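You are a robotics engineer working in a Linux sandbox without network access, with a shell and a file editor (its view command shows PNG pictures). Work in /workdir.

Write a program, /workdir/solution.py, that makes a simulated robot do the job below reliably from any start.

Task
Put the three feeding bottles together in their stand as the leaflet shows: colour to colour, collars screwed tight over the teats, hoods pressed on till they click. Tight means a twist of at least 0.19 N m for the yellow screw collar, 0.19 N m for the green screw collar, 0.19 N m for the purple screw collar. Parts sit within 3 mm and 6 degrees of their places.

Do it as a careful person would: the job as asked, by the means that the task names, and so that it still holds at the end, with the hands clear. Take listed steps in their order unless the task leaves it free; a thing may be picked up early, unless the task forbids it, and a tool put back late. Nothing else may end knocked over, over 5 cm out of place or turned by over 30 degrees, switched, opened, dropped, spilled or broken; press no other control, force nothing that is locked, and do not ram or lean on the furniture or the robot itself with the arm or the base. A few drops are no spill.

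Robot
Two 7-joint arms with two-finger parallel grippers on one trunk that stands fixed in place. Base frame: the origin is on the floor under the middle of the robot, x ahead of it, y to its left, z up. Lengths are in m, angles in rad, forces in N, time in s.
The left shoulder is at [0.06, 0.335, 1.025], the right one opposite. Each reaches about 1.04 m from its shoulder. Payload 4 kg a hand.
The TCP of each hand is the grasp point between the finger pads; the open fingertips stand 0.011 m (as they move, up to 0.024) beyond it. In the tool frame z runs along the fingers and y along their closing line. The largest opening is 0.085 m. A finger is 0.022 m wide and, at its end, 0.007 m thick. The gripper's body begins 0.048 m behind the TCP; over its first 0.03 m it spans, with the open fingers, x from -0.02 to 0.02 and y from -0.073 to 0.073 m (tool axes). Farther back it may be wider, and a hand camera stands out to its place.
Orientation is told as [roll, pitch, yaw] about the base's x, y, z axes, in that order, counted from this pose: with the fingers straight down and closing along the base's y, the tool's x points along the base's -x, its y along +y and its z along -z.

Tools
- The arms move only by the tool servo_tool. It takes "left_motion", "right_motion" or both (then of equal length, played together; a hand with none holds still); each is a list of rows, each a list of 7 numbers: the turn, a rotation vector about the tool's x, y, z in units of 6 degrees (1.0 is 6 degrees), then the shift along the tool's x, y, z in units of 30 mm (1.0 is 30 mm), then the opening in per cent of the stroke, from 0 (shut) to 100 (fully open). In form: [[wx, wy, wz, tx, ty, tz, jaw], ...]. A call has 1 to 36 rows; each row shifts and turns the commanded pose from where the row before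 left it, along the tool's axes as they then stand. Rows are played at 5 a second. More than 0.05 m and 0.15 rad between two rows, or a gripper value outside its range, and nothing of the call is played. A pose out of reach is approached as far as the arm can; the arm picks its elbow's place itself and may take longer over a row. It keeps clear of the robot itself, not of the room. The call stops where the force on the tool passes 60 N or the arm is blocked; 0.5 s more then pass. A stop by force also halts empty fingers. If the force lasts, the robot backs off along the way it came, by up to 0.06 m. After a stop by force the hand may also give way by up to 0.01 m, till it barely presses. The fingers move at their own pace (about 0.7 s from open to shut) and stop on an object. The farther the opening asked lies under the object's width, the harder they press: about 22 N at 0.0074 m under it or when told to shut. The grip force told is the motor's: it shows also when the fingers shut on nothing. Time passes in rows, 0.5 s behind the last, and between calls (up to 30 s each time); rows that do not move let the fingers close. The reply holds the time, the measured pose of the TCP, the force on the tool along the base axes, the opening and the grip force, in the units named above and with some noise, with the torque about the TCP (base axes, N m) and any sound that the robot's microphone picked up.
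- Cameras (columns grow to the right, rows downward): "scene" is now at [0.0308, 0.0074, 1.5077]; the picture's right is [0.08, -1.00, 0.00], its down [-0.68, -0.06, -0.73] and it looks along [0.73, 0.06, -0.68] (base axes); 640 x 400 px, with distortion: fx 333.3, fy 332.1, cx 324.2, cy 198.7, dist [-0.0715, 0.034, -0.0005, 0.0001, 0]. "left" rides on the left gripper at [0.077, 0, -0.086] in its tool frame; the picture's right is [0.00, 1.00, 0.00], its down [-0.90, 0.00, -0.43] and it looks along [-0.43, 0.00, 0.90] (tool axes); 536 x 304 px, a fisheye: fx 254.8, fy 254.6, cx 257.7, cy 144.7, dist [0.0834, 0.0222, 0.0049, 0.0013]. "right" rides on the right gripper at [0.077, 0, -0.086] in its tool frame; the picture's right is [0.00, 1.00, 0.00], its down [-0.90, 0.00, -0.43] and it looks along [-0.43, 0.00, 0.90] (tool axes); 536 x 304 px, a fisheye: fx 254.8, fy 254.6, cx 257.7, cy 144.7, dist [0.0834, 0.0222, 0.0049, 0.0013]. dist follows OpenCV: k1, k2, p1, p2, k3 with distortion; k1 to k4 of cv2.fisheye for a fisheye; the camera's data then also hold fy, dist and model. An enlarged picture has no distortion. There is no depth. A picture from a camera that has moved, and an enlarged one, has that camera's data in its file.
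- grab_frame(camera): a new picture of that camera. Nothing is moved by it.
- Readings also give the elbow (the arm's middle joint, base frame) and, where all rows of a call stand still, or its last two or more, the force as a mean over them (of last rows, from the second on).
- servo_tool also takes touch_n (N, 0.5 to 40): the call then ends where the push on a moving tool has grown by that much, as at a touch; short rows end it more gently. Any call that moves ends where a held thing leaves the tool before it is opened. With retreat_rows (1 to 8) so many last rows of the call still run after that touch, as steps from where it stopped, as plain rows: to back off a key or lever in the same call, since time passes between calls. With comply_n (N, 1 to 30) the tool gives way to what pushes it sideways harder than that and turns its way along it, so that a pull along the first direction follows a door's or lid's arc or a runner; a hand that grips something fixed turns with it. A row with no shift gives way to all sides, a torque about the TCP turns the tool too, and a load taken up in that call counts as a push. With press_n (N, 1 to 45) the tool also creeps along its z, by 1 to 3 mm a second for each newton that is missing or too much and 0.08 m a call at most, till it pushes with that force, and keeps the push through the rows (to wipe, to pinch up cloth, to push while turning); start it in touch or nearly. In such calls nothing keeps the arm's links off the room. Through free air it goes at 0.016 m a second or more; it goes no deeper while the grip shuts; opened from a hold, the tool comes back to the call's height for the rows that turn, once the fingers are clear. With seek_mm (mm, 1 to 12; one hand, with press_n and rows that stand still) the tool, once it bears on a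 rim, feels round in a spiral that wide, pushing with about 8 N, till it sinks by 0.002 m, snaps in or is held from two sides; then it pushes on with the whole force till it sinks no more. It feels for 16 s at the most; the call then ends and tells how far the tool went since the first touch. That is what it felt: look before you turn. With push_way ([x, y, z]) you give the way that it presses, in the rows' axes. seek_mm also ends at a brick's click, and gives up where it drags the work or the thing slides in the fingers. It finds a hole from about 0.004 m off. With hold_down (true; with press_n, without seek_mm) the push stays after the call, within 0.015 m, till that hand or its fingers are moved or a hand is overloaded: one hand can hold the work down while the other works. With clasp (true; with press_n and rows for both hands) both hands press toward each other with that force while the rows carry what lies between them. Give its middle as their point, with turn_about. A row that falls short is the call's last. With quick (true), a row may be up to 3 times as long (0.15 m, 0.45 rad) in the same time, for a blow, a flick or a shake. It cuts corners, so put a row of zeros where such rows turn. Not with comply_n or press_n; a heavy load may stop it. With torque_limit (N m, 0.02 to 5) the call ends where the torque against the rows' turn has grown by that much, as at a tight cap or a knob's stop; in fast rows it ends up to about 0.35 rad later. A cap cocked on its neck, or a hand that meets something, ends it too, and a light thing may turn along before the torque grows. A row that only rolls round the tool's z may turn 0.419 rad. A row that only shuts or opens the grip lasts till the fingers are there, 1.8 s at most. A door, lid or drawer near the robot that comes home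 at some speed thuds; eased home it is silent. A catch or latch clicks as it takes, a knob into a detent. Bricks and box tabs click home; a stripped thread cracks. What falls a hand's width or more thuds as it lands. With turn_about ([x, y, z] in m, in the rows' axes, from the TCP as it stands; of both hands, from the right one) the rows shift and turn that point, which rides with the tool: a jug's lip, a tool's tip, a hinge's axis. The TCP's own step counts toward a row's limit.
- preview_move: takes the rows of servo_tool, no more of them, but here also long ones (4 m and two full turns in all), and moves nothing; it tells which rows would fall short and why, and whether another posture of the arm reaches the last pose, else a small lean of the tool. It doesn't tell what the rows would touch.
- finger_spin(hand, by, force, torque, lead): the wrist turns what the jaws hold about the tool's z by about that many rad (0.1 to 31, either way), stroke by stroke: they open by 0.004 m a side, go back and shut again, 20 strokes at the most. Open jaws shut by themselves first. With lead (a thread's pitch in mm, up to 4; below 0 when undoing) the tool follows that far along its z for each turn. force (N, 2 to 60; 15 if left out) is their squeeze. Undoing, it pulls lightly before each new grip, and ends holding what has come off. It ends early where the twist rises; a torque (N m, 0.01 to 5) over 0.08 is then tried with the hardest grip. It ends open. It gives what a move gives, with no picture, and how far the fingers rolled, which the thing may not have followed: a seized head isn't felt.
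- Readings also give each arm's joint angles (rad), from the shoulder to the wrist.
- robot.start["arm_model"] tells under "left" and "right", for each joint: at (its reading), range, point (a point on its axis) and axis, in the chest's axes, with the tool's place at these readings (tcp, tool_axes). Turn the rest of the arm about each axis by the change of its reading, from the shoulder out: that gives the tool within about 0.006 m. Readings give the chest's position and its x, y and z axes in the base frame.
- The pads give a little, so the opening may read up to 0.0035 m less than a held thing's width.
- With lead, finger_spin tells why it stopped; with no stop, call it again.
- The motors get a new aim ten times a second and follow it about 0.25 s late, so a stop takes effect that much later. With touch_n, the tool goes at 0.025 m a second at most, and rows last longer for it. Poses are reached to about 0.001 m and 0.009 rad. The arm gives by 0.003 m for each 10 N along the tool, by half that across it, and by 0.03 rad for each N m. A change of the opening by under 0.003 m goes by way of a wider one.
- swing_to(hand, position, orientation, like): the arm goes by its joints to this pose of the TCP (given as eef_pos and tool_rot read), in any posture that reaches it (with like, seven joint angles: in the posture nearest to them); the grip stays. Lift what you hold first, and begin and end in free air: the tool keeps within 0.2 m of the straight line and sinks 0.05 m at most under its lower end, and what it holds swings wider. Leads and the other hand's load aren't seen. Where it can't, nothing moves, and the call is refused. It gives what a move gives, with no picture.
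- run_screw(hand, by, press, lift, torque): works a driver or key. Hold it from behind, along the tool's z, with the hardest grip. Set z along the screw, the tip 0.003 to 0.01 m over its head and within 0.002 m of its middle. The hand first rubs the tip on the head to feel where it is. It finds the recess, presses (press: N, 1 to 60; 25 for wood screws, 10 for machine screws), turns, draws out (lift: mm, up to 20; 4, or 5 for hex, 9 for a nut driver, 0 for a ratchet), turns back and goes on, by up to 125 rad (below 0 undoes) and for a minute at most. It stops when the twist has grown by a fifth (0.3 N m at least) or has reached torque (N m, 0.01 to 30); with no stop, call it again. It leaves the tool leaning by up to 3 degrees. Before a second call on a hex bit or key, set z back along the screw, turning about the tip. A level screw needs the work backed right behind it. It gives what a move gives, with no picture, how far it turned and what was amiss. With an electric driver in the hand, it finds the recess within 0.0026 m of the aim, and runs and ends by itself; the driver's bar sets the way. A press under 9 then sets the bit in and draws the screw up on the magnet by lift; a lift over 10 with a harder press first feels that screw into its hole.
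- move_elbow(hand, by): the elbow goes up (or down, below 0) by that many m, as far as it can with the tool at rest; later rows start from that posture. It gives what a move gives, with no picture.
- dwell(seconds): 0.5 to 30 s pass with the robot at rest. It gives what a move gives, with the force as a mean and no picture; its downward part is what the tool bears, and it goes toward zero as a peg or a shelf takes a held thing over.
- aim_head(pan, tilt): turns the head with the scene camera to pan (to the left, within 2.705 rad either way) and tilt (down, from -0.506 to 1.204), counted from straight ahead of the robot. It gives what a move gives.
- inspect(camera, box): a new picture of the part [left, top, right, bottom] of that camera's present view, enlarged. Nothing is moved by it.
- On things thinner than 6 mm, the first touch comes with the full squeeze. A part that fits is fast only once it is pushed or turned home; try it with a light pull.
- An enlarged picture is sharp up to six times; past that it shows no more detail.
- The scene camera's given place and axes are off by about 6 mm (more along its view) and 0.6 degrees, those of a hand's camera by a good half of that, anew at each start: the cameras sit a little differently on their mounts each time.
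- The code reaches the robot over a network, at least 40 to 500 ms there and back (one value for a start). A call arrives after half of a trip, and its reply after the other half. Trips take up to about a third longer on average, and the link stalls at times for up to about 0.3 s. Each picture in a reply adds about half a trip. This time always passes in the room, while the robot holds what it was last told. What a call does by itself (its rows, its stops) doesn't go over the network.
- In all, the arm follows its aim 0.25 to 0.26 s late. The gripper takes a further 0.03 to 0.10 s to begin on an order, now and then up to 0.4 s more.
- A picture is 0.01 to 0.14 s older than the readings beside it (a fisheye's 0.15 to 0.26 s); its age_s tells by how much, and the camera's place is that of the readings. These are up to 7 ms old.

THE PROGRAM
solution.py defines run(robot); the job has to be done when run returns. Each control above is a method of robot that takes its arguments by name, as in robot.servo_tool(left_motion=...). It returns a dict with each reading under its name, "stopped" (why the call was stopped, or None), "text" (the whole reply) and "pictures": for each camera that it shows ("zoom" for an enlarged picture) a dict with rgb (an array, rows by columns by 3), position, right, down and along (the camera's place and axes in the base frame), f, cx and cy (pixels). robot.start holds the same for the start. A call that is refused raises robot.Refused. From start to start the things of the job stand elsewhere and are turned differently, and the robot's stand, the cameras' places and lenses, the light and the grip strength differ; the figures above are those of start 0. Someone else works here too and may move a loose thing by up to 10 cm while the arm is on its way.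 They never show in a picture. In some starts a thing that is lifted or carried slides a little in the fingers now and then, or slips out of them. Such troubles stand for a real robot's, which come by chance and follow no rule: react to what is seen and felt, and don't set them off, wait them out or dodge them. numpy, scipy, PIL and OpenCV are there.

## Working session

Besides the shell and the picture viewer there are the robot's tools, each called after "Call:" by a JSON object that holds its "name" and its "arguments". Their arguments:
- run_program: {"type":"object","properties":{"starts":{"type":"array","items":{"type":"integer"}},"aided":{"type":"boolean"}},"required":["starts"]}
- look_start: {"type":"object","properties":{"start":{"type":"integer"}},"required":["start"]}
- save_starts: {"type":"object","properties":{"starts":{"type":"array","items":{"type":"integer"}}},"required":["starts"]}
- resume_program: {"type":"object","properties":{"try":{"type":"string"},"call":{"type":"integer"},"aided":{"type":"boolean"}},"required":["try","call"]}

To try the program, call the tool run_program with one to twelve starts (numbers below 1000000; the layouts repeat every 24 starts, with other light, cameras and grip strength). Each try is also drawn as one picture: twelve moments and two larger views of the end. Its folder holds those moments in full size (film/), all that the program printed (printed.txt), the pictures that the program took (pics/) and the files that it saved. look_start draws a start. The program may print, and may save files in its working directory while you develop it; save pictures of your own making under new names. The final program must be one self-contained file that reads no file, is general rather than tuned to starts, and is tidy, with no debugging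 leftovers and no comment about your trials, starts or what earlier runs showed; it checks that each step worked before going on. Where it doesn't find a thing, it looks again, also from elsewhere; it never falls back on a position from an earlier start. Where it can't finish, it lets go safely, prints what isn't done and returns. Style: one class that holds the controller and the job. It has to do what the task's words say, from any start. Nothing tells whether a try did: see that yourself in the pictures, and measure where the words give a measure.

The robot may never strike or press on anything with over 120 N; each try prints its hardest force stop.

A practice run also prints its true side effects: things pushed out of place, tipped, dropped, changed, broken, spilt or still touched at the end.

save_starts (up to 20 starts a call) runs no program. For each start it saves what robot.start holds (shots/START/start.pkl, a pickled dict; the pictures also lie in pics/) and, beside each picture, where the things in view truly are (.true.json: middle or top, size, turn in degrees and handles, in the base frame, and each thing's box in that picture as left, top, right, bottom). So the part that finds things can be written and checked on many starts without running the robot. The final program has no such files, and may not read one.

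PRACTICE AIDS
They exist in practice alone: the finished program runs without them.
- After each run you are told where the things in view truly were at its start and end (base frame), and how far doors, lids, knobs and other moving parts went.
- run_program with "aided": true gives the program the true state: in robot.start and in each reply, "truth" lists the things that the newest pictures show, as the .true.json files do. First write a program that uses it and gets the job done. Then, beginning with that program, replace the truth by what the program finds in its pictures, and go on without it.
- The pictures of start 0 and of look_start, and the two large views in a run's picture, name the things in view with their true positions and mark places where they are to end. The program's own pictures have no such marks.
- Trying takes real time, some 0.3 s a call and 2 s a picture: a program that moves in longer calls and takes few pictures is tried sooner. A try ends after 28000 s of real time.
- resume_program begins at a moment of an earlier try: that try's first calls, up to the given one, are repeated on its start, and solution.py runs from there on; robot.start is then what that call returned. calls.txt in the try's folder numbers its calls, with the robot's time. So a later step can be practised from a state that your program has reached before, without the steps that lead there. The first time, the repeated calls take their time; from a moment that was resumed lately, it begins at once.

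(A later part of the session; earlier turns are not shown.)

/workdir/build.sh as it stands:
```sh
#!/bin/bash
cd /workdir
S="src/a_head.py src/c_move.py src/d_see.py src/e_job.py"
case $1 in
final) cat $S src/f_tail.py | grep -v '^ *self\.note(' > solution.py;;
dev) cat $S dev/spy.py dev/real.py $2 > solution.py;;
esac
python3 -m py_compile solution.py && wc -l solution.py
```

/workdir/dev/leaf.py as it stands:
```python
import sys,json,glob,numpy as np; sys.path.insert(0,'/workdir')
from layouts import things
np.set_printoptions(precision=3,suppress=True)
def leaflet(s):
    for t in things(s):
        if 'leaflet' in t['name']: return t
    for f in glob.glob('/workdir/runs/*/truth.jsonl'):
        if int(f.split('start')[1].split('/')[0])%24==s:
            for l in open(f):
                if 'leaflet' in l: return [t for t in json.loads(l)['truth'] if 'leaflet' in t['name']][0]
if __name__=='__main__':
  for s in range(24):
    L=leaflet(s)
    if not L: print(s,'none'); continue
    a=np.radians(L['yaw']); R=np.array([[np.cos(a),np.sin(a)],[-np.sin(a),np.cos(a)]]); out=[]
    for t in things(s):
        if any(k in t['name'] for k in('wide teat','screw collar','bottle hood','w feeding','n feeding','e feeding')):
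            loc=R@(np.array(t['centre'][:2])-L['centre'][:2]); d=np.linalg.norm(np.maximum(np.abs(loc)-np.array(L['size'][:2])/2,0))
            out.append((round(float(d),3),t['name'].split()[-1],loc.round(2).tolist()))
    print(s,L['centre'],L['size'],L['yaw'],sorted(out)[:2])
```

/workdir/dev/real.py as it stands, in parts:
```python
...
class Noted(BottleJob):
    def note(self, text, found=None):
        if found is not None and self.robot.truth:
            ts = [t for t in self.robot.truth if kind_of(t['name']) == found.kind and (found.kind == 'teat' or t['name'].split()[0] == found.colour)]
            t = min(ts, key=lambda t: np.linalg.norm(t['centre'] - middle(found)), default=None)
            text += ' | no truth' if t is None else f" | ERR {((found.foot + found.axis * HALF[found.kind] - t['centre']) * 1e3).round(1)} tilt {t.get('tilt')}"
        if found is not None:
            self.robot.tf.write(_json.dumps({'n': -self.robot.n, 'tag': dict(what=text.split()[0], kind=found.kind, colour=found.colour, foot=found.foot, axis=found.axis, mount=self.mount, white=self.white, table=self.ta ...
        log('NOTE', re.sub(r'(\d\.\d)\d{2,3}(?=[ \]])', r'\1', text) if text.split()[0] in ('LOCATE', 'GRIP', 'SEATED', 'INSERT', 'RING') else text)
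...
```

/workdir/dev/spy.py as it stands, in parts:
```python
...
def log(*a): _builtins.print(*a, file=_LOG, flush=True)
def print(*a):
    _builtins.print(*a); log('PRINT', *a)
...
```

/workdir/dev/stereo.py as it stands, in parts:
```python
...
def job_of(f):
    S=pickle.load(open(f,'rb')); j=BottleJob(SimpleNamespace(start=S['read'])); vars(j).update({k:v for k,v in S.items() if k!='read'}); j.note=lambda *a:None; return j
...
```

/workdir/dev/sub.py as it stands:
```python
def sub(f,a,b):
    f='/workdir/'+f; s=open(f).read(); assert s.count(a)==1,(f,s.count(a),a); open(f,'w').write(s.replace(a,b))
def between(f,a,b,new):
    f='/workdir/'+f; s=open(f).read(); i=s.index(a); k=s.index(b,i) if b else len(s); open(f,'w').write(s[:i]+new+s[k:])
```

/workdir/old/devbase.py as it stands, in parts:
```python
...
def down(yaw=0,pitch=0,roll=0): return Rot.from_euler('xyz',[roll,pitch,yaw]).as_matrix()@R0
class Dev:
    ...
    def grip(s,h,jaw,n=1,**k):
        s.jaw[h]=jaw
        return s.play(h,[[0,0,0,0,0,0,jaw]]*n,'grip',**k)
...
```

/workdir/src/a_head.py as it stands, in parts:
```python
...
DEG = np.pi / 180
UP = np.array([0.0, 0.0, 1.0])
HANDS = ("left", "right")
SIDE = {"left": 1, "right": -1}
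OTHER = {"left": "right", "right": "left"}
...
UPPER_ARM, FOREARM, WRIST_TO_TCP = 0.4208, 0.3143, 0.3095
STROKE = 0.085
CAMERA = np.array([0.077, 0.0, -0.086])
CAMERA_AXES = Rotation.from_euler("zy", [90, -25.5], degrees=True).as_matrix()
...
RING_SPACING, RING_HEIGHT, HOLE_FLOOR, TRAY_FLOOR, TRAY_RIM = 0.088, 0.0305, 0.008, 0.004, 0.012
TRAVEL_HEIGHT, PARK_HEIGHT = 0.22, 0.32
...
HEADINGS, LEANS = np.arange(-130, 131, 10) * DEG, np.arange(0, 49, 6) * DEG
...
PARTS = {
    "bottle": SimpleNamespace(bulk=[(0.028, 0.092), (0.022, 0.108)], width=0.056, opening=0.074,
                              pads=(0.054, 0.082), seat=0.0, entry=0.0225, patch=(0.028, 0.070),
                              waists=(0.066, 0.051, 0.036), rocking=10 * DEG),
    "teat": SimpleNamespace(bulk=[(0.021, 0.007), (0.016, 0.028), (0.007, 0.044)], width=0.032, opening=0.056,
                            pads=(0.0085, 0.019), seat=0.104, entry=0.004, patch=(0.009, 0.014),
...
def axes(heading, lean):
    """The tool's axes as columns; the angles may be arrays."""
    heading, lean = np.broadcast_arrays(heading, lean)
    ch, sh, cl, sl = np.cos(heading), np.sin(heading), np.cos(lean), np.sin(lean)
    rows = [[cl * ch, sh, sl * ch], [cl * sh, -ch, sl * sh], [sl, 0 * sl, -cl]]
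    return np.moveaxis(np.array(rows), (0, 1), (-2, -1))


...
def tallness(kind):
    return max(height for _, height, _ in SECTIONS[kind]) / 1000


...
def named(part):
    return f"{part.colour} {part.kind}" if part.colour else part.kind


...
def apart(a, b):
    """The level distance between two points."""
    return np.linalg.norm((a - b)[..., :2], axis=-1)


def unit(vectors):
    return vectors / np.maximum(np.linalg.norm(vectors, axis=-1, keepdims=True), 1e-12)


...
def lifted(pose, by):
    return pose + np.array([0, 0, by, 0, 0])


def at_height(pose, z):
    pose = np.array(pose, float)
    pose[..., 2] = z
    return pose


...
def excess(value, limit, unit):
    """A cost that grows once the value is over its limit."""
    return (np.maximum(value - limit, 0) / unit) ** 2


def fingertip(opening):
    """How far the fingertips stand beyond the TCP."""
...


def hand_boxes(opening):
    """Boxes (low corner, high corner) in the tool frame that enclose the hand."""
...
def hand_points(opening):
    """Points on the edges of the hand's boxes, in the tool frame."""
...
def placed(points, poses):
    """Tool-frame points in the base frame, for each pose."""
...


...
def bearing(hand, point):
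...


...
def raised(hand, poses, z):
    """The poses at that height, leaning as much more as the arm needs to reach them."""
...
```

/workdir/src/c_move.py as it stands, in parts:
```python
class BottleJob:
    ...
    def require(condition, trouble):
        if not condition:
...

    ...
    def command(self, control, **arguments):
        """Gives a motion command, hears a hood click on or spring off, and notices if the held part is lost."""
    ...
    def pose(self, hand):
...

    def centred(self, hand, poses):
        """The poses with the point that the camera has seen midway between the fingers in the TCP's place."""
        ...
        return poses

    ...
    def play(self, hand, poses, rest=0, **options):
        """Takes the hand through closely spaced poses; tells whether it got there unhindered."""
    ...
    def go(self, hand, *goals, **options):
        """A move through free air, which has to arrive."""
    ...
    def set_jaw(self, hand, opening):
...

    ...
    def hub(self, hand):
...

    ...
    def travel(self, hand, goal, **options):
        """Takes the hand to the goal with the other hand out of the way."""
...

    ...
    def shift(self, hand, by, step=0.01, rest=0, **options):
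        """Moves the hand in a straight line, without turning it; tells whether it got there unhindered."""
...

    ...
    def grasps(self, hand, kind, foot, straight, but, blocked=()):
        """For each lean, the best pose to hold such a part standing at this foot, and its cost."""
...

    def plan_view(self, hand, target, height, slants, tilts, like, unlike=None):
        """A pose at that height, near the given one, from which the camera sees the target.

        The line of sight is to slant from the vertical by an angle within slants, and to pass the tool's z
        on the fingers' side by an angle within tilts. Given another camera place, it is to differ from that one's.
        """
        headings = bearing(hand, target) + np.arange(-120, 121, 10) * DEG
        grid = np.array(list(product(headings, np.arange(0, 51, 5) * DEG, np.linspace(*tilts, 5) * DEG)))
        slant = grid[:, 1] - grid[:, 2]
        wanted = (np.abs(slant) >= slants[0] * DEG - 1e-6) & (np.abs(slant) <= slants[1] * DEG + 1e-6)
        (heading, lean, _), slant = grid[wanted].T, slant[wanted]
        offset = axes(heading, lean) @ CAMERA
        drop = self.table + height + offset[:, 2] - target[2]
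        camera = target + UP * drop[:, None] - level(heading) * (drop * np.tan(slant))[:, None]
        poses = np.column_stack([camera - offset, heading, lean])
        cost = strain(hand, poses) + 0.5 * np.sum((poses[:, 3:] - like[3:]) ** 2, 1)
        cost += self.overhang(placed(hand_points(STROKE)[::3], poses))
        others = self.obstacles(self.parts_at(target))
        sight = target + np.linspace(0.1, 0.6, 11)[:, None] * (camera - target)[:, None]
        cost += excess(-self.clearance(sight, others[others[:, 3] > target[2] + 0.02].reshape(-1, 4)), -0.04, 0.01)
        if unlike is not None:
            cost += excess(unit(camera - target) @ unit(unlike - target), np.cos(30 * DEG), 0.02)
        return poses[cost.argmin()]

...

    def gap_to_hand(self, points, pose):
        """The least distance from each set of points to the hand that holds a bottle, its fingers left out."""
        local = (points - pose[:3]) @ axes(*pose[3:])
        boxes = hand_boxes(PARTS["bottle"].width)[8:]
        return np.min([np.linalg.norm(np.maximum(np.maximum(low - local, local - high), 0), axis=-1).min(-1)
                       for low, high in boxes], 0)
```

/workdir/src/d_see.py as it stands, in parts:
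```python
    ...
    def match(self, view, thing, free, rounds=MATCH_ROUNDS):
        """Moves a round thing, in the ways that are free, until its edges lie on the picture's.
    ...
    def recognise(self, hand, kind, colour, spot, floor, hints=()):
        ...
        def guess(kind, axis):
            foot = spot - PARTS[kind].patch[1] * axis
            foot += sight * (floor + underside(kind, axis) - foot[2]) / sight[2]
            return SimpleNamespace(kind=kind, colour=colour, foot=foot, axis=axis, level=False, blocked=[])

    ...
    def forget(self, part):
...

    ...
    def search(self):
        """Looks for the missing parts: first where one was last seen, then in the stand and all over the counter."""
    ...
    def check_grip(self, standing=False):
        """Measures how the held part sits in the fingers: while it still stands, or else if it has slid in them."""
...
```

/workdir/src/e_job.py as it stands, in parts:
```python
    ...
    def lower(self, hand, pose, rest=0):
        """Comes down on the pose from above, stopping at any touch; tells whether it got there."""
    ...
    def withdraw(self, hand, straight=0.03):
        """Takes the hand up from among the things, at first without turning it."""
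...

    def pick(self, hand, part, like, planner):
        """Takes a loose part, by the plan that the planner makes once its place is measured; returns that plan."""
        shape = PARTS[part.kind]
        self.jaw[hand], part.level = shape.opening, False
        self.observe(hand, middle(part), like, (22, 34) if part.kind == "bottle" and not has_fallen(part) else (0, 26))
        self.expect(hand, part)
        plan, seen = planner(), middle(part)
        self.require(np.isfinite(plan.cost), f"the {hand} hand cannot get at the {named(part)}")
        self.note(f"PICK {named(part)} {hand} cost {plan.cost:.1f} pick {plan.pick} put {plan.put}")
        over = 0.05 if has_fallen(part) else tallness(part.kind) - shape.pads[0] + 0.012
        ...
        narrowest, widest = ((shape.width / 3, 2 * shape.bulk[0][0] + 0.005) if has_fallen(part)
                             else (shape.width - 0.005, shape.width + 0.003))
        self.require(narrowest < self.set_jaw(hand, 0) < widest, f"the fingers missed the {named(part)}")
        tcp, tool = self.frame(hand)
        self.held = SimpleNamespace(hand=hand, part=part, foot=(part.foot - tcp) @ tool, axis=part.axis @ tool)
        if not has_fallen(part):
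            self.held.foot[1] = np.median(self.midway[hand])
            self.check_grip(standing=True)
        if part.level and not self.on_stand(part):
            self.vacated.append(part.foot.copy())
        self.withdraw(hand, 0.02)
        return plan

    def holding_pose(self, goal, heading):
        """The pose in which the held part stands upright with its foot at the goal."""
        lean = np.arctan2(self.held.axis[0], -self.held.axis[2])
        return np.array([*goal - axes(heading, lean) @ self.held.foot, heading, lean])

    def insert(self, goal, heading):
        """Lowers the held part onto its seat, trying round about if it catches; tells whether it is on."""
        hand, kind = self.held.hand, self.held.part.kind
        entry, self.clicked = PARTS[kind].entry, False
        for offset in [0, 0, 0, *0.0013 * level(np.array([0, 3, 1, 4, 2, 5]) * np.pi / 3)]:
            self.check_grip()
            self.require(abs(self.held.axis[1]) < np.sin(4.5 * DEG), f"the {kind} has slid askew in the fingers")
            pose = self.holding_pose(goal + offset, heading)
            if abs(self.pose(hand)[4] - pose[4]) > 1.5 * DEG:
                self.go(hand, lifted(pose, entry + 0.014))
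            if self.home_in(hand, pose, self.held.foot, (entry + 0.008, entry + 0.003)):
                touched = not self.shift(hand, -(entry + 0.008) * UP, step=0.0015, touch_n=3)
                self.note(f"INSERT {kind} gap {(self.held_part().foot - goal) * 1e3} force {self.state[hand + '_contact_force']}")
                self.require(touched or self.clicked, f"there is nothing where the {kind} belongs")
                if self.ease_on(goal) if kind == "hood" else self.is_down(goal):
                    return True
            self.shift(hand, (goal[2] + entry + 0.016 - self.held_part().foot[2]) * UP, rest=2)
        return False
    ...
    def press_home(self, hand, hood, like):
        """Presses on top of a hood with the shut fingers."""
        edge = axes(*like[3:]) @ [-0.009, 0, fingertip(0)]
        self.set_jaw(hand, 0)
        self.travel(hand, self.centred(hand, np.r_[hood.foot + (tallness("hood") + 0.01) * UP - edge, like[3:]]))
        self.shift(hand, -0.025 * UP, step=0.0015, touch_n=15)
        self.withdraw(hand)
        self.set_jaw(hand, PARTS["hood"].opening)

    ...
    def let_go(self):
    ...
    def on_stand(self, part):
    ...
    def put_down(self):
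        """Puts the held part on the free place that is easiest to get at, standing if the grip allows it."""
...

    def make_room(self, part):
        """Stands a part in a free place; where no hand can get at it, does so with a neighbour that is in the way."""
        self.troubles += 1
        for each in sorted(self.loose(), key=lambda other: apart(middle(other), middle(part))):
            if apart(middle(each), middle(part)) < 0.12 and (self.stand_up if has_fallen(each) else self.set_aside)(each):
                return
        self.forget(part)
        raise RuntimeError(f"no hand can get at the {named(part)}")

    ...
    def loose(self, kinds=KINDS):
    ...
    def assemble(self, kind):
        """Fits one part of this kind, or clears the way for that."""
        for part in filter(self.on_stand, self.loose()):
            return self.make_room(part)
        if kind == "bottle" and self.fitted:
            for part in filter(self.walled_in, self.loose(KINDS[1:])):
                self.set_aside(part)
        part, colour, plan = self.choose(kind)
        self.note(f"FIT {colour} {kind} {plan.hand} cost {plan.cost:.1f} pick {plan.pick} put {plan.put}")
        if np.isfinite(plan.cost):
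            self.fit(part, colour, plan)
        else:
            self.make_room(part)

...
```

```bash
cd /workdir && for r in 035_start2 035_start26; do echo $r; python3 - $r <<'E'
import sys,re
L=open(f'/workdir/runs/{sys.argv[1]}/log.txt').read().split('\n')
i=max(k for k,l in enumerate(L) if 'GRIP collar FIRST' in l)
out=[]
for l in L[i:]:
    m=re.match(r'#(\d+) \[([\d.]+)\|\d+\] servo (\w) n=\d+ \[([-\d.]+), ([-\d.]+), ([-\d.]+)\] h([-\d.]+) l([-\d.]+) r[-\d.]+ F \[([-\d.]+), ([-\d.]+), ([-\d.]+)\].* o ([-\d.]+) g ([\d.]+) q \[[^\]]*\](.*)',l)
    if m: print(m[1],m[2],m[3],m[6],'F',m[9],m[10],m[11],'o',m[12],'g',m[13],m[14][:90].strip(),end='')
    if l.startswith('other'): print(' |',l[8:],end='')
    if l.startswith('TRUTH'): print(l,end='')
    if m and 'other' not in L[L.index(l)+1] or l.startswith(('other','TRUTH')): print()
E
done 2>&1 | cut -c1-150 | awk 'NR<48 || (NR>75 && NR<150)'; grep -n "snap\|pop" runs/035_start31/log.txt runs/035_start23/log.txt | sed -E 's/ q \[[^]]*\]//' | cut -c1-300
```

```text
035_start2
81 150.0 r 1.1209 F 0.6 0.0 -0.2 o 0.0 g 29.4 
82 157.8 r 0.9447 F -0.2 -0.2 0.2 o 0.0 g 29.4 {'touch_n': 4}
83 160.2 r 0.9309 F -0.8 0.9 0.1 o 0.0 g 29.8 {'touch_n': 3} stopped in row 9 (right hand): the force on the tool changed by as much as
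84 162.8 r 0.9304 F -6.3 -2.5 40.7 o 0.0 g 29.8 {'press_n': 42, 'hold_down': True, 'push_way': [-0.592, 0.002, 0.806]}
85 165.0 l 0.9292 F 4.1 -2.2 -5.2 o 0.0557 g 36.6  | [-6.7, -1.0, 41.6] [0.4915, -0.1965, 0.9304]
86 167.1 l 0.9291 F 4.7 -4.1 -11.6 o 0.0557 g 36.4  | [-7.4, -1.9, 41.8] [0.4919, -0.1962, 0.9303]
87 169.3 l 0.9293 F 6.8 -3.6 -17.9 o 0.0557 g 36.6  | [-5.6, -1.0, 42.2] [0.4919, -0.1959, 0.9303]
88 171.5 l 0.9295 F 4.6 -3.6 -20.5 o 0.0557 g 36.3  | [-5.4, 0.7, 42.4] [0.4919, -0.1957, 0.9303]
89 173.6 l 0.9301 F 5.7 -3.4 -23.7 o 0.0557 g 36.2  | [-6.1, -0.2, 41.8] [0.4915, -0.1951, 0.9302]
90 175.8 l 0.9304 F 6.1 -4.0 -22.7 o 0.0557 g 35.6  | [-6.5, 0.5, 41.6] [0.4913, -0.1949, 0.9302]
91 177.9 l 0.9309 F 5.6 -4.6 -23.4 o 0.0557 g 36.6  | [-7.0, 0.9, 41.5] [0.491, -0.1944, 0.9303]
92 180.1 l 0.9312 F 6.1 -3.2 -24.2 o 0.0557 g 35.9  | [-7.2, 1.1, 41.6] [0.491, -0.1943, 0.9303]
TRUTH [([0.482, -0.108, 0.917], 0)]
94 182.2 l 0.9314 F -0.6 -0.4 -0.5 o 0.0686 g 0.0 
95 184.1 l 0.9893 F -0.8 0.1 -0.3 o 0.0686 g 0.1 
TRUTH [([0.482, -0.108, 0.917], 0)]
97 187.2 l 0.9299 F -0.2 -0.1 0.0 o 0.0686 g 0.0 {'touch_n': 4}
98 188.8 l 0.9303 F 0.5 -1.7 1.6 o 0.0555 g 37.1 
99 191.0 l 0.9303 F 0.3 -3.9 -3.3 o 0.0555 g 36.8  | [-3.9, 1.3, 39.4] [0.4923, -0.1945, 0.9301]
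100 193.2 l 0.9304 F 2.4 -5.6 -8.5 o 0.0555 g 36.5  | [-5.0, 2.2, 40.2] [0.4925, -0.1944, 0.9303]
101 195.3 l 0.9306 F 2.6 -5.6 -13.1 o 0.0555 g 36.3  | [-4.1, 2.6, 39.9] [0.4926, -0.1943, 0.9303]
102 197.5 l 0.9308 F 3.2 -6.7 -19.3 o 0.0555 g 36.8  | [-3.7, 2.1, 40.7] [0.4926, -0.1942, 0.9303]
103 199.7 l 0.931 F 3.1 -6.6 -23.2 o 0.0555 g 36.4  | [-4.0, 4.2, 40.1] [0.4926, -0.194, 0.9303]
104 201.8 l 0.9314 F 3.5 -6.2 -24.6 o 0.0555 g 36.7  | [-4.1, 2.1, 40.7] [0.4923, -0.1937, 0.9303]
105 204.0 l 0.9317 F 3.8 -6.4 -24.2 o 0.0555 g 36.8  | [-4.9, 3.2, 41.3] [0.4922, -0.1935, 0.9302]
106 206.2 l 0.9319 F 4.4 -5.7 -24.3 o 0.0555 g 36.3  | [-4.8, 3.1, 40.3] [0.4918, -0.1933, 0.9302]
TRUTH [([0.481, -0.107, 0.918], 0)]
108 208.1 l 0.9324 F -0.7 0.7 -0.2 o 0.0686 g 0.1 
109 209.2 l 0.9878 F -0.8 -0.5 0.5 o 0.0686 g 0.0 
TRUTH [([0.481, -0.107, 0.918], 0)]
111 213.0 l 0.9309 F 0.7 -0.2 0.7 o 0.0686 g 0.1 {'touch_n': 4}
112 214.6 l 0.9309 F -1.9 0.4 3.0 o 0.0558 g 35.9 
113 216.8 l 0.9309 F 2.1 -4.5 -5.3 o 0.0558 g 36.5  | [-3.7, 0.8, 42.5] [0.4928, -0.1938, 0.9301]
114 219.0 l 0.931 F 2.2 -3.3 -11.4 o 0.0558 g 35.9  | [-4.2, 2.3, 42.6] [0.4931, -0.1938, 0.93]
115 221.1 l 0.9312 F 2.6 -5.9 -16.5 o 0.0558 g 36.7  | [-3.3, 1.9, 42.9] [0.4931, -0.1937, 0.93]
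116 223.3 l 0.9314 F 4.5 -7.1 -21.4 o 0.0558 g 36.0  | [-4.0, 2.0, 42.5] [0.493, -0.1934, 0.93]
117 225.4 l 0.9319 F 4.3 -5.6 -24.0 o 0.0558 g 35.6  | [-4.2, 2.5, 43.0] [0.4925, -0.1929, 0.9301]
118 227.6 l 0.9322 F 3.9 -4.9 -24.8 o 0.0558 g 35.7  | [-4.5, 2.5, 43.0] [0.4925, -0.1929, 0.9301]
119 229.8 l 0.9329 F 3.1 -6.8 -24.6 o 0.0558 g 36.0  | [-4.4, 3.0, 42.5] [0.4921, -0.1926, 0.9301]
120 231.9 l 0.9332 F 3.5 -7.1 -24.3 o 0.0558 g 36.2  | [-4.2, 3.3, 42.7] [0.4921, -0.1926, 0.9301]
TRUTH [([0.48, -0.105, 0.919], 0)]
122 233.8 l 0.9332 F 0.5 0.4 0.1 o 0.0686 g 0.1 
123 235.7 l 0.9874 F -0.6 0.2 -0.3 o 0.0686 g 0.1 
TRUTH [([0.48, -0.106, 0.919], 0)]
125 238.8 l 0.9295 F -0.8 -0.5 0.1 o 0.0686 g 0.0 {'touch_n': 4}
126 240.4 l 0.9301 F 3.0 -1.9 0.4 o 0.0556 g 36.6 
155 291.4 l 0.9295 F 0.3 -6.9 -3.7 o 0.0565 g 36.8  | [-0.9, 4.3, 41.1] [0.4942, -0.1931, 0.9296]
156 293.5 l 0.9298 F 3.2 -7.2 -10.6 o 0.0565 g 36.6  | [-2.0, 4.0, 41.4] [0.4942, -0.1931, 0.9297]
157 295.7 l 0.9308 F 2.9 -7.3 -14.1 o 0.0565 g 36.4  | [-1.8, 4.0, 41.2] [0.4941, -0.1929, 0.9296]
158 297.9 l 0.9328 F 2.3 -7.6 -15.9 o 0.0565 g 36.1  | [-1.4, 5.1, 42.1] [0.4937, -0.1924, 0.9294]
159 300.0 l 0.9362 F 1.5 -9.5 -17.1 o 0.0565 g 36.5  | [-1.2, 4.1, 42.2] [0.4944, -0.192, 0.9294]
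160 302.2 l 0.941 F 1.7 -7.2 -16.2 o 0.0568 g 36.3  | [0.3, 7.4, 39.6] [0.4945, -0.1915, 0.9294]
161 304.4 l 0.9438 F 2.8 -9.0 -18.9 o 0.0568 g 36.6  | [-1.7, 7.3, 39.8] [0.4944, -0.1911, 0.9293]
162 307.3 l 0.9617 F 0.2 0.3 0.1 o 0.0565 g 36.2  | [1.0, 1.9, 40.0] [0.4953, -0.1947, 0.9292]
TRUTH [([0.484, -0.112, 0.953], 43)]
164 309.8 l 1.0122 F -0.6 -0.3 0.3 o 0.0565 g 36.4 
035_start26
80 162.9 r 1.1192 F 0.6 -0.5 -0.8 o 0.0 g 22.5 
81 170.9 r 0.9456 F 0.4 0.6 0.1 o 0.0 g 23.0 {'touch_n': 4}
82 173.8 r 0.9308 F -0.4 0.4 0.0 o 0.0 g 22.0 {'touch_n': 3} stopped in row 10 (right hand): the force on the tool changed by as much a
83 176.6 r 0.93 F -7.8 -2.1 42.2 o 0.0 g 22.4 {'press_n': 42, 'hold_down': True, 'push_way': [-0.583, 0.002, 0.812]}
84 179.0 l 0.929 F 4.4 -2.0 -5.5 o 0.0559 g 26.9  | [-7.2, -1.4, 43.4] [0.4922, -0.1956, 0.93]
85 181.4 l 0.9292 F 5.3 -4.0 -9.9 o 0.0559 g 27.7  | [-6.0, -1.8, 43.3] [0.4924, -0.1953, 0.93]
86 183.9 l 0.9294 F 6.2 -2.9 -15.0 o 0.0559 g 27.8  | [-6.5, -2.2, 42.8] [0.4925, -0.195, 0.9302]
87 186.3 l 0.9298 F 7.8 -4.8 -20.2 o 0.0559 g 27.2  | [-6.5, -1.4, 43.3] [0.4924, -0.1947, 0.9302]
88 188.7 l 0.93 F 6.0 -5.0 -22.3 o 0.0559 g 27.7  | [-6.8, -0.3, 42.6] [0.4923, -0.194, 0.93]
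89 191.1 l 0.9305 F 4.9 -2.2 -21.5 o 0.0559 g 27.5  | [-6.9, 0.4, 42.8] [0.4922, -0.1937, 0.93]
90 193.5 l 0.9311 F 4.4 -3.1 -24.7 o 0.0559 g 27.4  | [-7.0, -0.6, 42.9] [0.4921, -0.1935, 0.93]
91 195.9 l 0.9316 F 6.0 -4.4 -24.5 o 0.0559 g 26.8  | [-8.2, 1.7, 43.2] [0.4918, -0.1933, 0.9302]
TRUTH [([0.481, -0.109, 0.917], 0)]
93 198.6 l 0.9315 F 0.3 0.7 0.4 o 0.0687 g 0.1 
94 200.8 l 0.9891 F 0.4 0.1 0.3 o 0.0687 g 0.0 
TRUTH [([0.482, -0.109, 0.917], 0)]
96 204.5 l 0.9292 F -1.4 0.4 0.0 o 0.0687 g 0.0 {'touch_n': 4}
97 206.4 l 0.9295 F 2.5 2.3 1.6 o 0.0557 g 27.4 
98 208.8 l 0.9296 F 4.1 0.4 -4.3 o 0.0557 g 28.3  | [-4.0, 1.7, 40.7] [0.4932, -0.1934, 0.9301]
99 211.3 l 0.9297 F 4.1 -1.4 -9.9 o 0.0557 g 27.6  | [-4.4, 1.8, 39.8] [0.4932, -0.1935, 0.9301]
100 213.7 l 0.9298 F 6.5 -2.9 -15.1 o 0.0557 g 28.0  | [-3.4, 1.3, 39.5] [0.4932, -0.1935, 0.9301]
101 216.1 l 0.9302 F 5.1 -4.7 -20.1 o 0.0557 g 27.8  | [-5.2, 2.1, 41.3] [0.4929, -0.1934, 0.9301]
102 218.5 l 0.9308 F 4.6 -4.3 -22.8 o 0.0557 g 27.3  | [-4.1, 1.4, 40.6] [0.4926, -0.1933, 0.93]
103 220.9 l 0.9313 F 5.5 -3.6 -25.1 o 0.0557 g 27.5  | [-6.2, 2.1, 41.3] [0.4922, -0.1934, 0.9299]
104 223.3 l 0.9317 F 4.9 -5.1 -24.4 o 0.0557 g 27.5  | [-5.6, 1.8, 40.7] [0.4922, -0.1933, 0.9299]
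105 225.7 l 0.9323 F 5.4 -4.7 -23.5 o 0.0557 g 27.4  | [-6.5, 1.8, 41.0] [0.492, -0.1931, 0.9299]
TRUTH [([0.479, -0.108, 0.918], 0)]
107 228.7 l 0.9322 F -0.3 0.5 -0.5 o 0.0685 g 0.1 
108 230.1 l 0.9893 F -0.1 -0.8 0.1 o 0.0685 g 0.0 
TRUTH [([0.479, -0.108, 0.918], 0)]
110 233.8 l 0.9285 F 0.0 0.0 -0.5 o 0.0685 g 0.2 {'touch_n': 4}
111 235.9 l 0.929 F -1.2 1.5 1.8 o 0.0556 g 27.5 
112 238.3 l 0.9291 F 1.8 -3.1 -4.8 o 0.0556 g 27.5  | [-4.3, 1.8, 41.7] [0.4935, -0.1935, 0.9298]
113 240.8 l 0.9292 F 1.6 -3.0 -10.3 o 0.0556 g 27.8  | [-4.1, 1.5, 42.0] [0.4936, -0.1935, 0.9298]
114 243.2 l 0.9294 F 5.1 -6.4 -15.6 o 0.0556 g 27.4  | [-3.3, 2.1, 41.9] [0.4935, -0.1934, 0.9298]
115 245.6 l 0.9296 F 4.1 -5.4 -21.4 o 0.0556 g 28.1  | [-3.9, 2.3, 43.1] [0.4934, -0.1932, 0.9298]
116 248.0 l 0.9301 F 3.9 -5.4 -24.7 o 0.0556 g 27.4  | [-5.2, 2.2, 41.5] [0.493, -0.1929, 0.9298]
117 250.4 l 0.9307 F 3.2 -6.3 -22.8 o 0.0556 g 26.9  | [-5.2, 2.4, 42.2] [0.4927, -0.1927, 0.9296]
118 252.8 l 0.9311 F 3.9 -5.9 -24.6 o 0.0556 g 27.1  | [-4.6, 2.1, 42.2] [0.4928, -0.1926, 0.9296]
119 255.3 l 0.9315 F 3.3 -5.7 -23.9 o 0.0556 g 27.0  | [-5.0, 2.9, 43.5] [0.4926, -0.1925, 0.9296]
TRUTH [([0.478, -0.107, 0.92], 0)]
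121 257.8 l 0.9323 F 0.0 -0.3 0.6 o 0.0684 g 0.0 
122 259.2 l 0.988 F 0.4 -0.2 0.6 o 0.0684 g 0.2 
TRUTH [([0.478, -0.107, 0.919], 1)]
124 262.9 l 0.9283 F -0.9 -0.2 0.4 o 0.0684 g 0.1 {'touch_n': 4}
125 264.8 l 0.9288 F -1.8 -2.8 1.3 o 0.0554 g 27.6 
126 267.2 l 0.9288 F -0.5 -2.2 -4.5 o 0.0554 g 27.3  | [-4.0, 2.4, 41.4] [0.4933, -0.1928, 0.9295]
127 269.6 l 0.9289 F 1.2 -5.6 -11.0 o 0.0554 g 27.2  | [-3.6, 2.4, 41.1] [0.4933, -0.1928, 0.9295]
128 272.1 l 0.929 F 2.2 -7.9 -16.2 o 0.0554 g 27.2  | [-3.5, 3.0, 40.7] [0.4934, -0.1928, 0.9295]
129 274.5 l 0.9292 F 3.7 -8.9 -21.4 o 0.0554 g 26.8  | [-4.7, 2.9, 42.2] [0.4933, -0.1926, 0.9295]
130 276.9 l 0.9295 F 3.8 -7.8 -24.3 o 0.0554 g 26.8  | [-4.9, 3.0, 41.2] [0.4932, -0.1924, 0.9295]
131 279.3 l 0.9298 F 4.0 -8.7 -24.8 o 0.0554 g 27.4  | [-5.2, 3.8, 41.5] [0.4932, -0.1922, 0.9294]
132 281.7 l 0.9305 F 3.7 -7.1 -24.4 o 0.0552 g 26.5  | [-4.4, 2.9, 41.4] [0.4932, -0.1922, 0.9294]
133 284.2 l 0.9308 F 4.7 -8.8 -24.3 o 0.0552 g 26.5  | [-3.9, 4.2, 42.0] [0.493, -0.1919, 0.9294]
TRUTH [([0.478, -0.106, 0.921], 2)]
135 286.7 l 0.9412 F 0.6 0.4 -0.7 o 0.0685 g 0.0 
136 288.1 l 0.9798 F 0.7 -0.2 -0.4 o 0.0685 g 0.1 
TRUTH [([0.478, -0.106, 0.922], 5)]
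138 291.5 l 0.9283 F 0.0 -0.2 0.0 o 0.0685 g 0.0 {'touch_n': 4}
139 293.2 l 0.9287 F -2.6 0.9 1.1 o 0.0552 g 27.5 
140 295.6 l 0.9289 F -2.7 -0.5 -8.4 o 0.0552 g 27.1  | [-2.0, 6.3, 42.4] [0.4948, -0.191, 0.9294]
141 298.0 l 0.9298 F -1.6 -1.0 -14.9 o 0.0552 g 27.7  | [-1.3, 7.4, 43.4] [0.4948, -0.191, 0.9294]
142 300.4 l 0.9339 F -0.4 -2.3 -15.3 o 0.0552 g 27.3  | [-1.9, 7.1, 40.7] [0.495, -0.191, 0.9294]
runs/035_start31/log.txt:335:#225 [460.9|474] servo r n=17 [0.6091, 0.036, 1.0894] h34.1 l25.2 r-0.2 F [-0.4, -1.5, 13.9] T [-0.04, 0.01, -0.02] o 0.0001 g 34.0 {'touch_n': 15}  ['heard: snap']
runs/035_start23/log.txt:361:#242 [484.2|519] servo r n=17 [0.6637, 0.0954, 1.0892] h25.5 l31.4 r0.0 F [0.4, -0.2, 15.4] T [0.0, -0.03, -0.01] o 0.0003 g 24.8 {'touch_n': 15}  ['heard: snap']
```

```bash
cd /workdir && cat > /tmp/ed.py <<'E'
exec(open('/workdir/dev/sub.py').read())
sub('src/d_see.py','level=False, blocked=[])','level=False, blocked=[], caught=False)')
sub('src/e_job.py','''    def pick(self, hand, part, like, planner):
        """Takes a loose part, by the plan''','''    def grip(self, hand, part, like, planner):
        """Grips a loose part, by the plan''')
between('src/e_job.py','''        if part.level and not self.on_stand(part):
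            self.vacated''','''    def holding_pose''','''        return plan

    def pick(self, hand, part, like, planner):
        """Grips a loose part and lifts it, unless something comes up with it; returns the plan."""
        plan = self.grip(hand, part, like, planner)
        self.shift(hand, 0.012 * UP)
        self.leave_if_caught(0.012)
        if part.level and not self.on_stand(part):
            self.vacated.append(part.foot.copy())
        self.withdraw(hand, 0.01)
        return plan

    def leave_if_caught(self, risen):
        """Weighs the held part; if it is too heavy to be alone, lowers it by as much as it has risen and lets go."""
        hand, part = self.held.hand, self.held.part
        self.command(self.robot.dwell, seconds=5)
        self.note(f"WEIGH {part.kind} {self.state[hand + '_contact_force']} {self.state[hand + '_torque']}")
        part.caught = self.state[hand + "_contact_force"][2] < -0.9
        if part.caught:
            self.shift(hand, -risen * UP, step=0.003, touch_n=6)
            self.let_go()
            raise RuntimeError(f"the {named(part)} is caught on what it stands on")

''')
sub('src/e_job.py','''    def make_room(self, part):''','''    def work_loose(self, part):
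        """Eases a part off the tray that it is caught on, while the other hand holds the tray down."""
        first, part.caught = self.plan_easing(part), False
        self.require(np.isfinite(first.cost), f"there is no place to hold the tray down beside the {named(part)}")
        hand, holder = first.hand, OTHER[first.hand]
        press = self.grip(hand, part, first.pick, lambda: self.plan_easing(part, [hand])).press
        self.note(f"EASING {hand} cost {first.cost:.1f} press {press}")
        start, self.jaw[holder] = self.pose(hand)[2], 0
        try:
            self.go(holder, self.hub(holder), raised(holder, press, self.table + TRAVEL_HEIGHT))
            self.require(self.lower(holder, lifted(press, 0.012)), "something is in the holding hand's way")
            self.shift(holder, -0.02 * UP, step=0.002, touch_n=3)
            self.play(holder, [], rest=10, press_n=40, hold_down=True, push_way=(-UP @ axes(*press[3:])).tolist())
            for _ in range(60):
                if self.pose(hand)[2] < start + 0.04:
                    pull = -self.state[hand + "_contact_force"][2]
                    self.shift(hand, np.clip(22 - pull, -8, 8) / 2000 * UP, step=0.001, rest=10)
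                    self.check_grip()
        finally:
            self.withdraw(holder)
            self.go(holder, self.hub(holder))
        self.leave_if_caught(self.pose(hand)[2] - start)
        self.withdraw(hand)
        self.put_down()
        for other in self.loose():
            if apart(other.foot, press[:3]) < 0.2:
                self.forget(other)

    def make_room(self, part):''')
sub('src/e_job.py','''        if kind == "bottle" and self.fitted:
''','''        for part in self.loose():
            if part.caught:
                return self.work_loose(part)
        if kind == "bottle" and self.fitted:
''')
sub('src/c_move.py','''    def plan_view(self''','''    def plan_easing(self, part, hands=HANDS):
        """The hand and the pose to pull on a part, and the pose in which the other hand presses on its tray."""
        floor, plans = self.table + TRAY_FLOOR, [SimpleNamespace(cost=np.inf)]
        spots = np.array([at_height(part.foot + unit(place - part.foot) * distance, floor)
                          for place in self.vacated + [other.foot for other in self.loose()]
                          for distance in (0.07, 0.085, 0.10, 0.115)
                          if abs(place[2] - floor) < 0.002 and distance < apart(place, part.foot) < 0.25])
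        for hand in hands if len(spots) else ():
            holder = OTHER[hand]
            spot, heading, lean = map(np.array, zip(*product(spots, HEADINGS[::2], LEANS[4::2])))
            heading += bearing(holder, spot)
            presses = np.column_stack([spot - axes(heading, lean) @ FINGERS_EDGE, heading, lean])
            effort = self.effort(holder, presses, 0.0, 0.02, []) + (apart(spot, part.foot) / 0.025) ** 2
            best = np.argsort(effort)[:150]
            above = raised(holder, presses[best], self.table + TRAVEL_HEIGHT)
            points = np.concatenate(placed(hand_points(0.0), np.linspace(presses[best], above, 4)), 1)
            for pick, cost in zip(*self.grasps(hand, part.kind, part.foot, 0.05, [part], part.blocked)):
                gap = np.minimum(*(self.gap_to_hand(points, lifted(pick, by), fingers=True) for by in (0, 0.04)))
                wrists = [pose[..., 1] - WRIST_TO_TCP * axes(pose[..., 3], pose[..., 4])[..., 1, 2] for pose in (pick, above)]
                total = cost + effort[best] + (pick[4] / (15 * DEG)) ** 2 + np.where(gap > 0.006, excess(-gap, -0.02, 0.005), np.inf)
                total += excess(SIDE[hand] * (wrists[1] - wrists[0]), -0.25, 0.02)
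                plans.append(SimpleNamespace(hand=hand, pick=pick, put=None, press=presses[best[total.argmin()]], cost=total.min()))
        return min(plans, key=lambda plan: plan.cost)

    def plan_view(self''')
between('src/c_move.py','''    def gap_to_hand''','''        return np.min([np.linalg''','''    def gap_to_hand(self, points, pose, fingers=False):
        """The least distance from each set of points to a hand that holds a part, with its fingers or without."""
        local = (points - pose[:3]) @ axes(*pose[3:])
        boxes = hand_boxes(PARTS["bottle"].width)[0 if fingers else 8:]
''')
sub('src/a_head.py','''CAMERA = np.array''','''FINGERS_EDGE = np.array([-0.010, 0.0, 0.024])
CAMERA = np.array''')
sub('src/e_job.py','''        edge = axes(*like[3:]) @ [-0.009, 0, fingertip(0)]
        self.set_jaw(hand, 0)
        self.travel(hand, self.centred(hand, np.r_[hood.foot + (tallness("hood") + 0.01) * UP - edge, like[3:]]))
''','''        over = hood.foot + (tallness("hood") + 0.01) * UP - axes(*like[3:]) @ FINGERS_EDGE
        self.set_jaw(hand, 0)
        self.travel(hand, self.centred(hand, np.r_[over, like[3:]]))
''')
E
python3 /tmp/ed.py; ./build.sh dev; ls runs/030_start2/*.pkl; cat dev/stereo.py | head -20
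```

```text
1820 solution.py
runs/030_start2/state265.pkl
runs/030_start2/state338.pkl
runs/030_start2/state351.pkl
runs/030_start2/state384.pkl
runs/030_start2/state394.pkl
runs/030_start2/state404.pkl
runs/030_start2/state414.pkl
runs/030_start2/state425.pkl
runs/030_start2/state435.pkl
runs/030_start2/state446.pkl
runs/030_start2/state456.pkl
runs/030_start2/state465.pkl
runs/030_start2/state485.pkl
runs/030_start2/state517.pkl
runs/030_start2/state541.pkl
runs/030_start2/state565.pkl
import sys,pickle,glob,json,time; sys.path.insert(0,'/workdir/dev')
from off import *
from near import sheet_gap
from leaf import leaflet
def job_of(f):
    S=pickle.load(open(f,'rb')); j=BottleJob(SimpleNamespace(start=S['read'])); vars(j).update({k:v for k,v in S.items() if k!='read'}); j.note=lambda *a:None; return j
if __name__=='__main__':
  for f in sorted(glob.glob('/workdir/runs/029*/stereo.pkl')):
    j=job_of(f); s=int(f.split('start')[1].split('/')[0]); L=leaflet(s%24)
    if not L: continue
    j.travel=lambda *a,**k:None; it={h:iter(j.views[h]) for h in HANDS}; j.picture=lambda h:next(it[h])
    P=np.concatenate([j.sight_clutter(h) for h in HANDS]); tree=KDTree(np.concatenate([P,P+.03*UP])); none=j.clutter
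    print('start',s,len(P))
    for kind in ('bottle','teat'):
      for part in j.loose([kind]):
        if sheet_gap(middle(part)[None].copy(),L)>.2: continue
        out=[]
        for j.clutter in (none,tree):
            t0=time.time(); plan=j.plan_carry(part,j.seat(kind,part.colour or 'green'),[]); t=time.time()-t0
            v=j.plan_view(plan.hand,middle(part),TRAVEL_HEIGHT,(22,34) if kind=='bottle' else (0,26),(8,32),plan.pick)
```

```bash
cd /workdir && cat dev/off.py | head -20; cat > /tmp/t.py <<'E'
import sys,time; sys.path.insert(0,'/workdir/dev')
from stereo import *
j=job_of('/workdir/runs/030_start2/state265.pkl')
for p in j.parts: p.blocked=[]; p.caught=False; print(named(p),p.foot)
g=next(p for p in j.parts if named(p)=='green collar')
import itertools
for gone in ([],['purple collar'],['yellow collar'],['purple collar','yellow collar']):
    keep=j.parts; vac=j.vacated
    j.vacated=vac+[p.foot for p in keep if named(p) in gone]; j.parts=[p for p in keep if named(p) not in gone]
    for h in HANDS:
        t=time.time(); p=j.plan_easing(g,[h]); 
        print(gone,h,round(p.cost,1),*( (p.pick[:3].round(3),(p.pick[3:]/DEG).round(),p.press[:3].round(3),(p.press[3:]/DEG).round()) if np.isfinite(p.cost) else ()),round(time.time()-t,1))
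    j.parts=keep; j.vacated=vac
E
python3 /tmp/t.py
```

```text
"""offline: the real perception code on logged pictures"""
import sys; sys.path.insert(0,'/workdir/dev'); sys.path.insert(0,'/workdir')
from data import *
import types
for f in ('a_head','c_move','d_see','e_job'): SRC=globals().get('SRC','')+open(f'/workdir/src/{f}.py').read()
exec(SRC)
HALF = {'bottle': .054, 'teat': .0221, 'collar': .0105, 'hood': .023}
def kind_of(n): return 'teat' if 'wide teat' in n else 'collar' if 'screw collar' in n else 'hood' if 'bottle hood' in n else 'bottle' if 'feeding bottle' in n and n.split()[0] in COLOURS else None
class Off(BottleJob):
    def note(s,*a): s.notes.append(a)
    def __init__(s,d,tag=None):
        t=tag or d['tag']; super().__init__(SimpleNamespace(start=d['read'])); s.notes=[]
        s.mount={h:np.array(v) for h,v in t['mount'].items()}; s.white={h:np.array(v) for h,v in t['white'].items()}; s.table=t['table']; s.rings={c:np.array(v) for c,v in t['rings'].items()}
        lens=dict(d); lens['position']=np.array(d['position']); s.hand=hand=d['hand']; tcp,tool=s.frame(hand)
        s.view=SimpleNamespace(hand=hand,lens=lens,whole='dist' in d,turn=Rotation.from_matrix(np.array([d['right'],d['down'],d['along']]).T),tcp=tcp,tool=tool,edges=None,opening=d['read'][hand+'_opening'],rgb=np.float32(d['rgb']/s.white[hand]))
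    def picture(s,*a): return s.view
def part_of(d):
    t=d['tag']; return SimpleNamespace(kind=t['kind'],colour=t['colour'],foot=np.array(t['foot']),axis=np.array(t['axis']),level=False,rims=[])
def true_of(d,part):
    ts=[t for t in d['truth'] if kind_of(t['name'])==part.kind and (part.kind=='teat' or t['name'].split()[0]==part.colour)]
yellow collar [ 0.541 -0.299  0.904]
yellow hood [ 0.627 -0.11   0.903]
green hood [ 0.619 -0.206  0.903]
teat [0.561 0.001 1.012]
purple collar [ 0.531 -0.205  0.903]
purple hood [ 0.619 -0.291  0.904]
green collar [ 0.484 -0.112  0.904]
teat [0.56  0.179 1.012]
green bottle [0.561 0.089 0.908]
teat [0.56  0.089 1.012]
purple bottle [0.561 0.001 0.908]
yellow bottle [0.56  0.178 0.908]
[] left 21.0 [ 0.48  -0.111  0.928] [-6. 36.] [ 0.544 -0.157  0.93 ] [111.  36.] 6.7
[] right 55.0 [ 0.48  -0.111  0.928] [-12.  36.] [ 0.571 -0.159  0.928] [-115.   48.] 5.9
['purple collar'] left 14.0 [ 0.481 -0.111  0.929] [-16.  30.] [ 0.516 -0.185  0.928] [89. 48.] 6.1
['purple collar'] right 513.8 [ 0.478 -0.108  0.927] [-32.  48.] [ 0.553 -0.16   0.93 ] [ 5. 24.] 6.2
['yellow collar'] left 21.0 [ 0.48  -0.111  0.928] [-6. 36.] [ 0.544 -0.157  0.93 ] [111.  36.] 6.5
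['yellow collar'] right 55.0 [ 0.48  -0.111  0.928] [-12.  36.] [ 0.571 -0.159  0.928] [-115.   48.] 6.0
['purple collar', 'yellow collar'] left 13.9 [ 0.481 -0.111  0.929] [-16.  30.] [ 0.516 -0.185  0.928] [89. 48.] 6.1
['purple collar', 'yellow collar'] right 513.8 [ 0.478 -0.108  0.927] [-32.  48.] [ 0.553 -0.16   0.93 ] [ 5. 24.] 5.6
```

```bash
cd /workdir && python3 - <<'E'
import glob,re,collections
d=collections.defaultdict(list)
for f in sorted(glob.glob('runs/0[23]*/printed.txt')):
    r,s=re.search(r'runs/(\d+)_start(\d+)',f).groups(); t=open(f).read()
    if int(r)<22 or int(r)>30: continue
    m=re.search(r'clock ([\d.]+) troubles (\d+)',t)
    if m and float(m[1])>700: d[int(s)%24].append(f"{r}/{s}:{'ok' if 'All three' in t else 'NO'}{m[2]}")
for k in range(24): print(k,d[k])
E
```

```text
0 ['026/24:ok2', '028/24:ok0', '030/48:ok0']
1 ['026/25:ok0', '027/1:NO44']
2 ['030/2:NO16']
3 ['026/27:ok0']
4 ['023/4:ok6', '030/28:ok0']
5 ['026/29:ok0']
6 ['026/30:NO2', '027/6:NO24', '028/30:ok1']
7 ['023/7:NO16', '030/31:ok1']
8 ['028/8:ok1', '030/32:ok0']
9 ['026/33:ok0']
10 ['027/10:NO5', '028/10:ok1', '030/34:ok0']
11 ['028/11:ok4', '030/11:ok0']
12 ['026/36:NO2', '030/36:ok1']
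13 ['028/13:ok0', '030/37:ok0']
14 ['026/38:ok0']
15 ['026/39:ok0']
16 ['026/40:ok1']
17 ['026/41:ok1']
18 ['028/18:ok2', '030/42:NO16']
19 ['030/19:ok0']
20 ['026/44:ok0']
21 ['023/21:ok0']
22 ['028/22:ok1', '030/46:NO17']
23 ['028/23:ok1']
```

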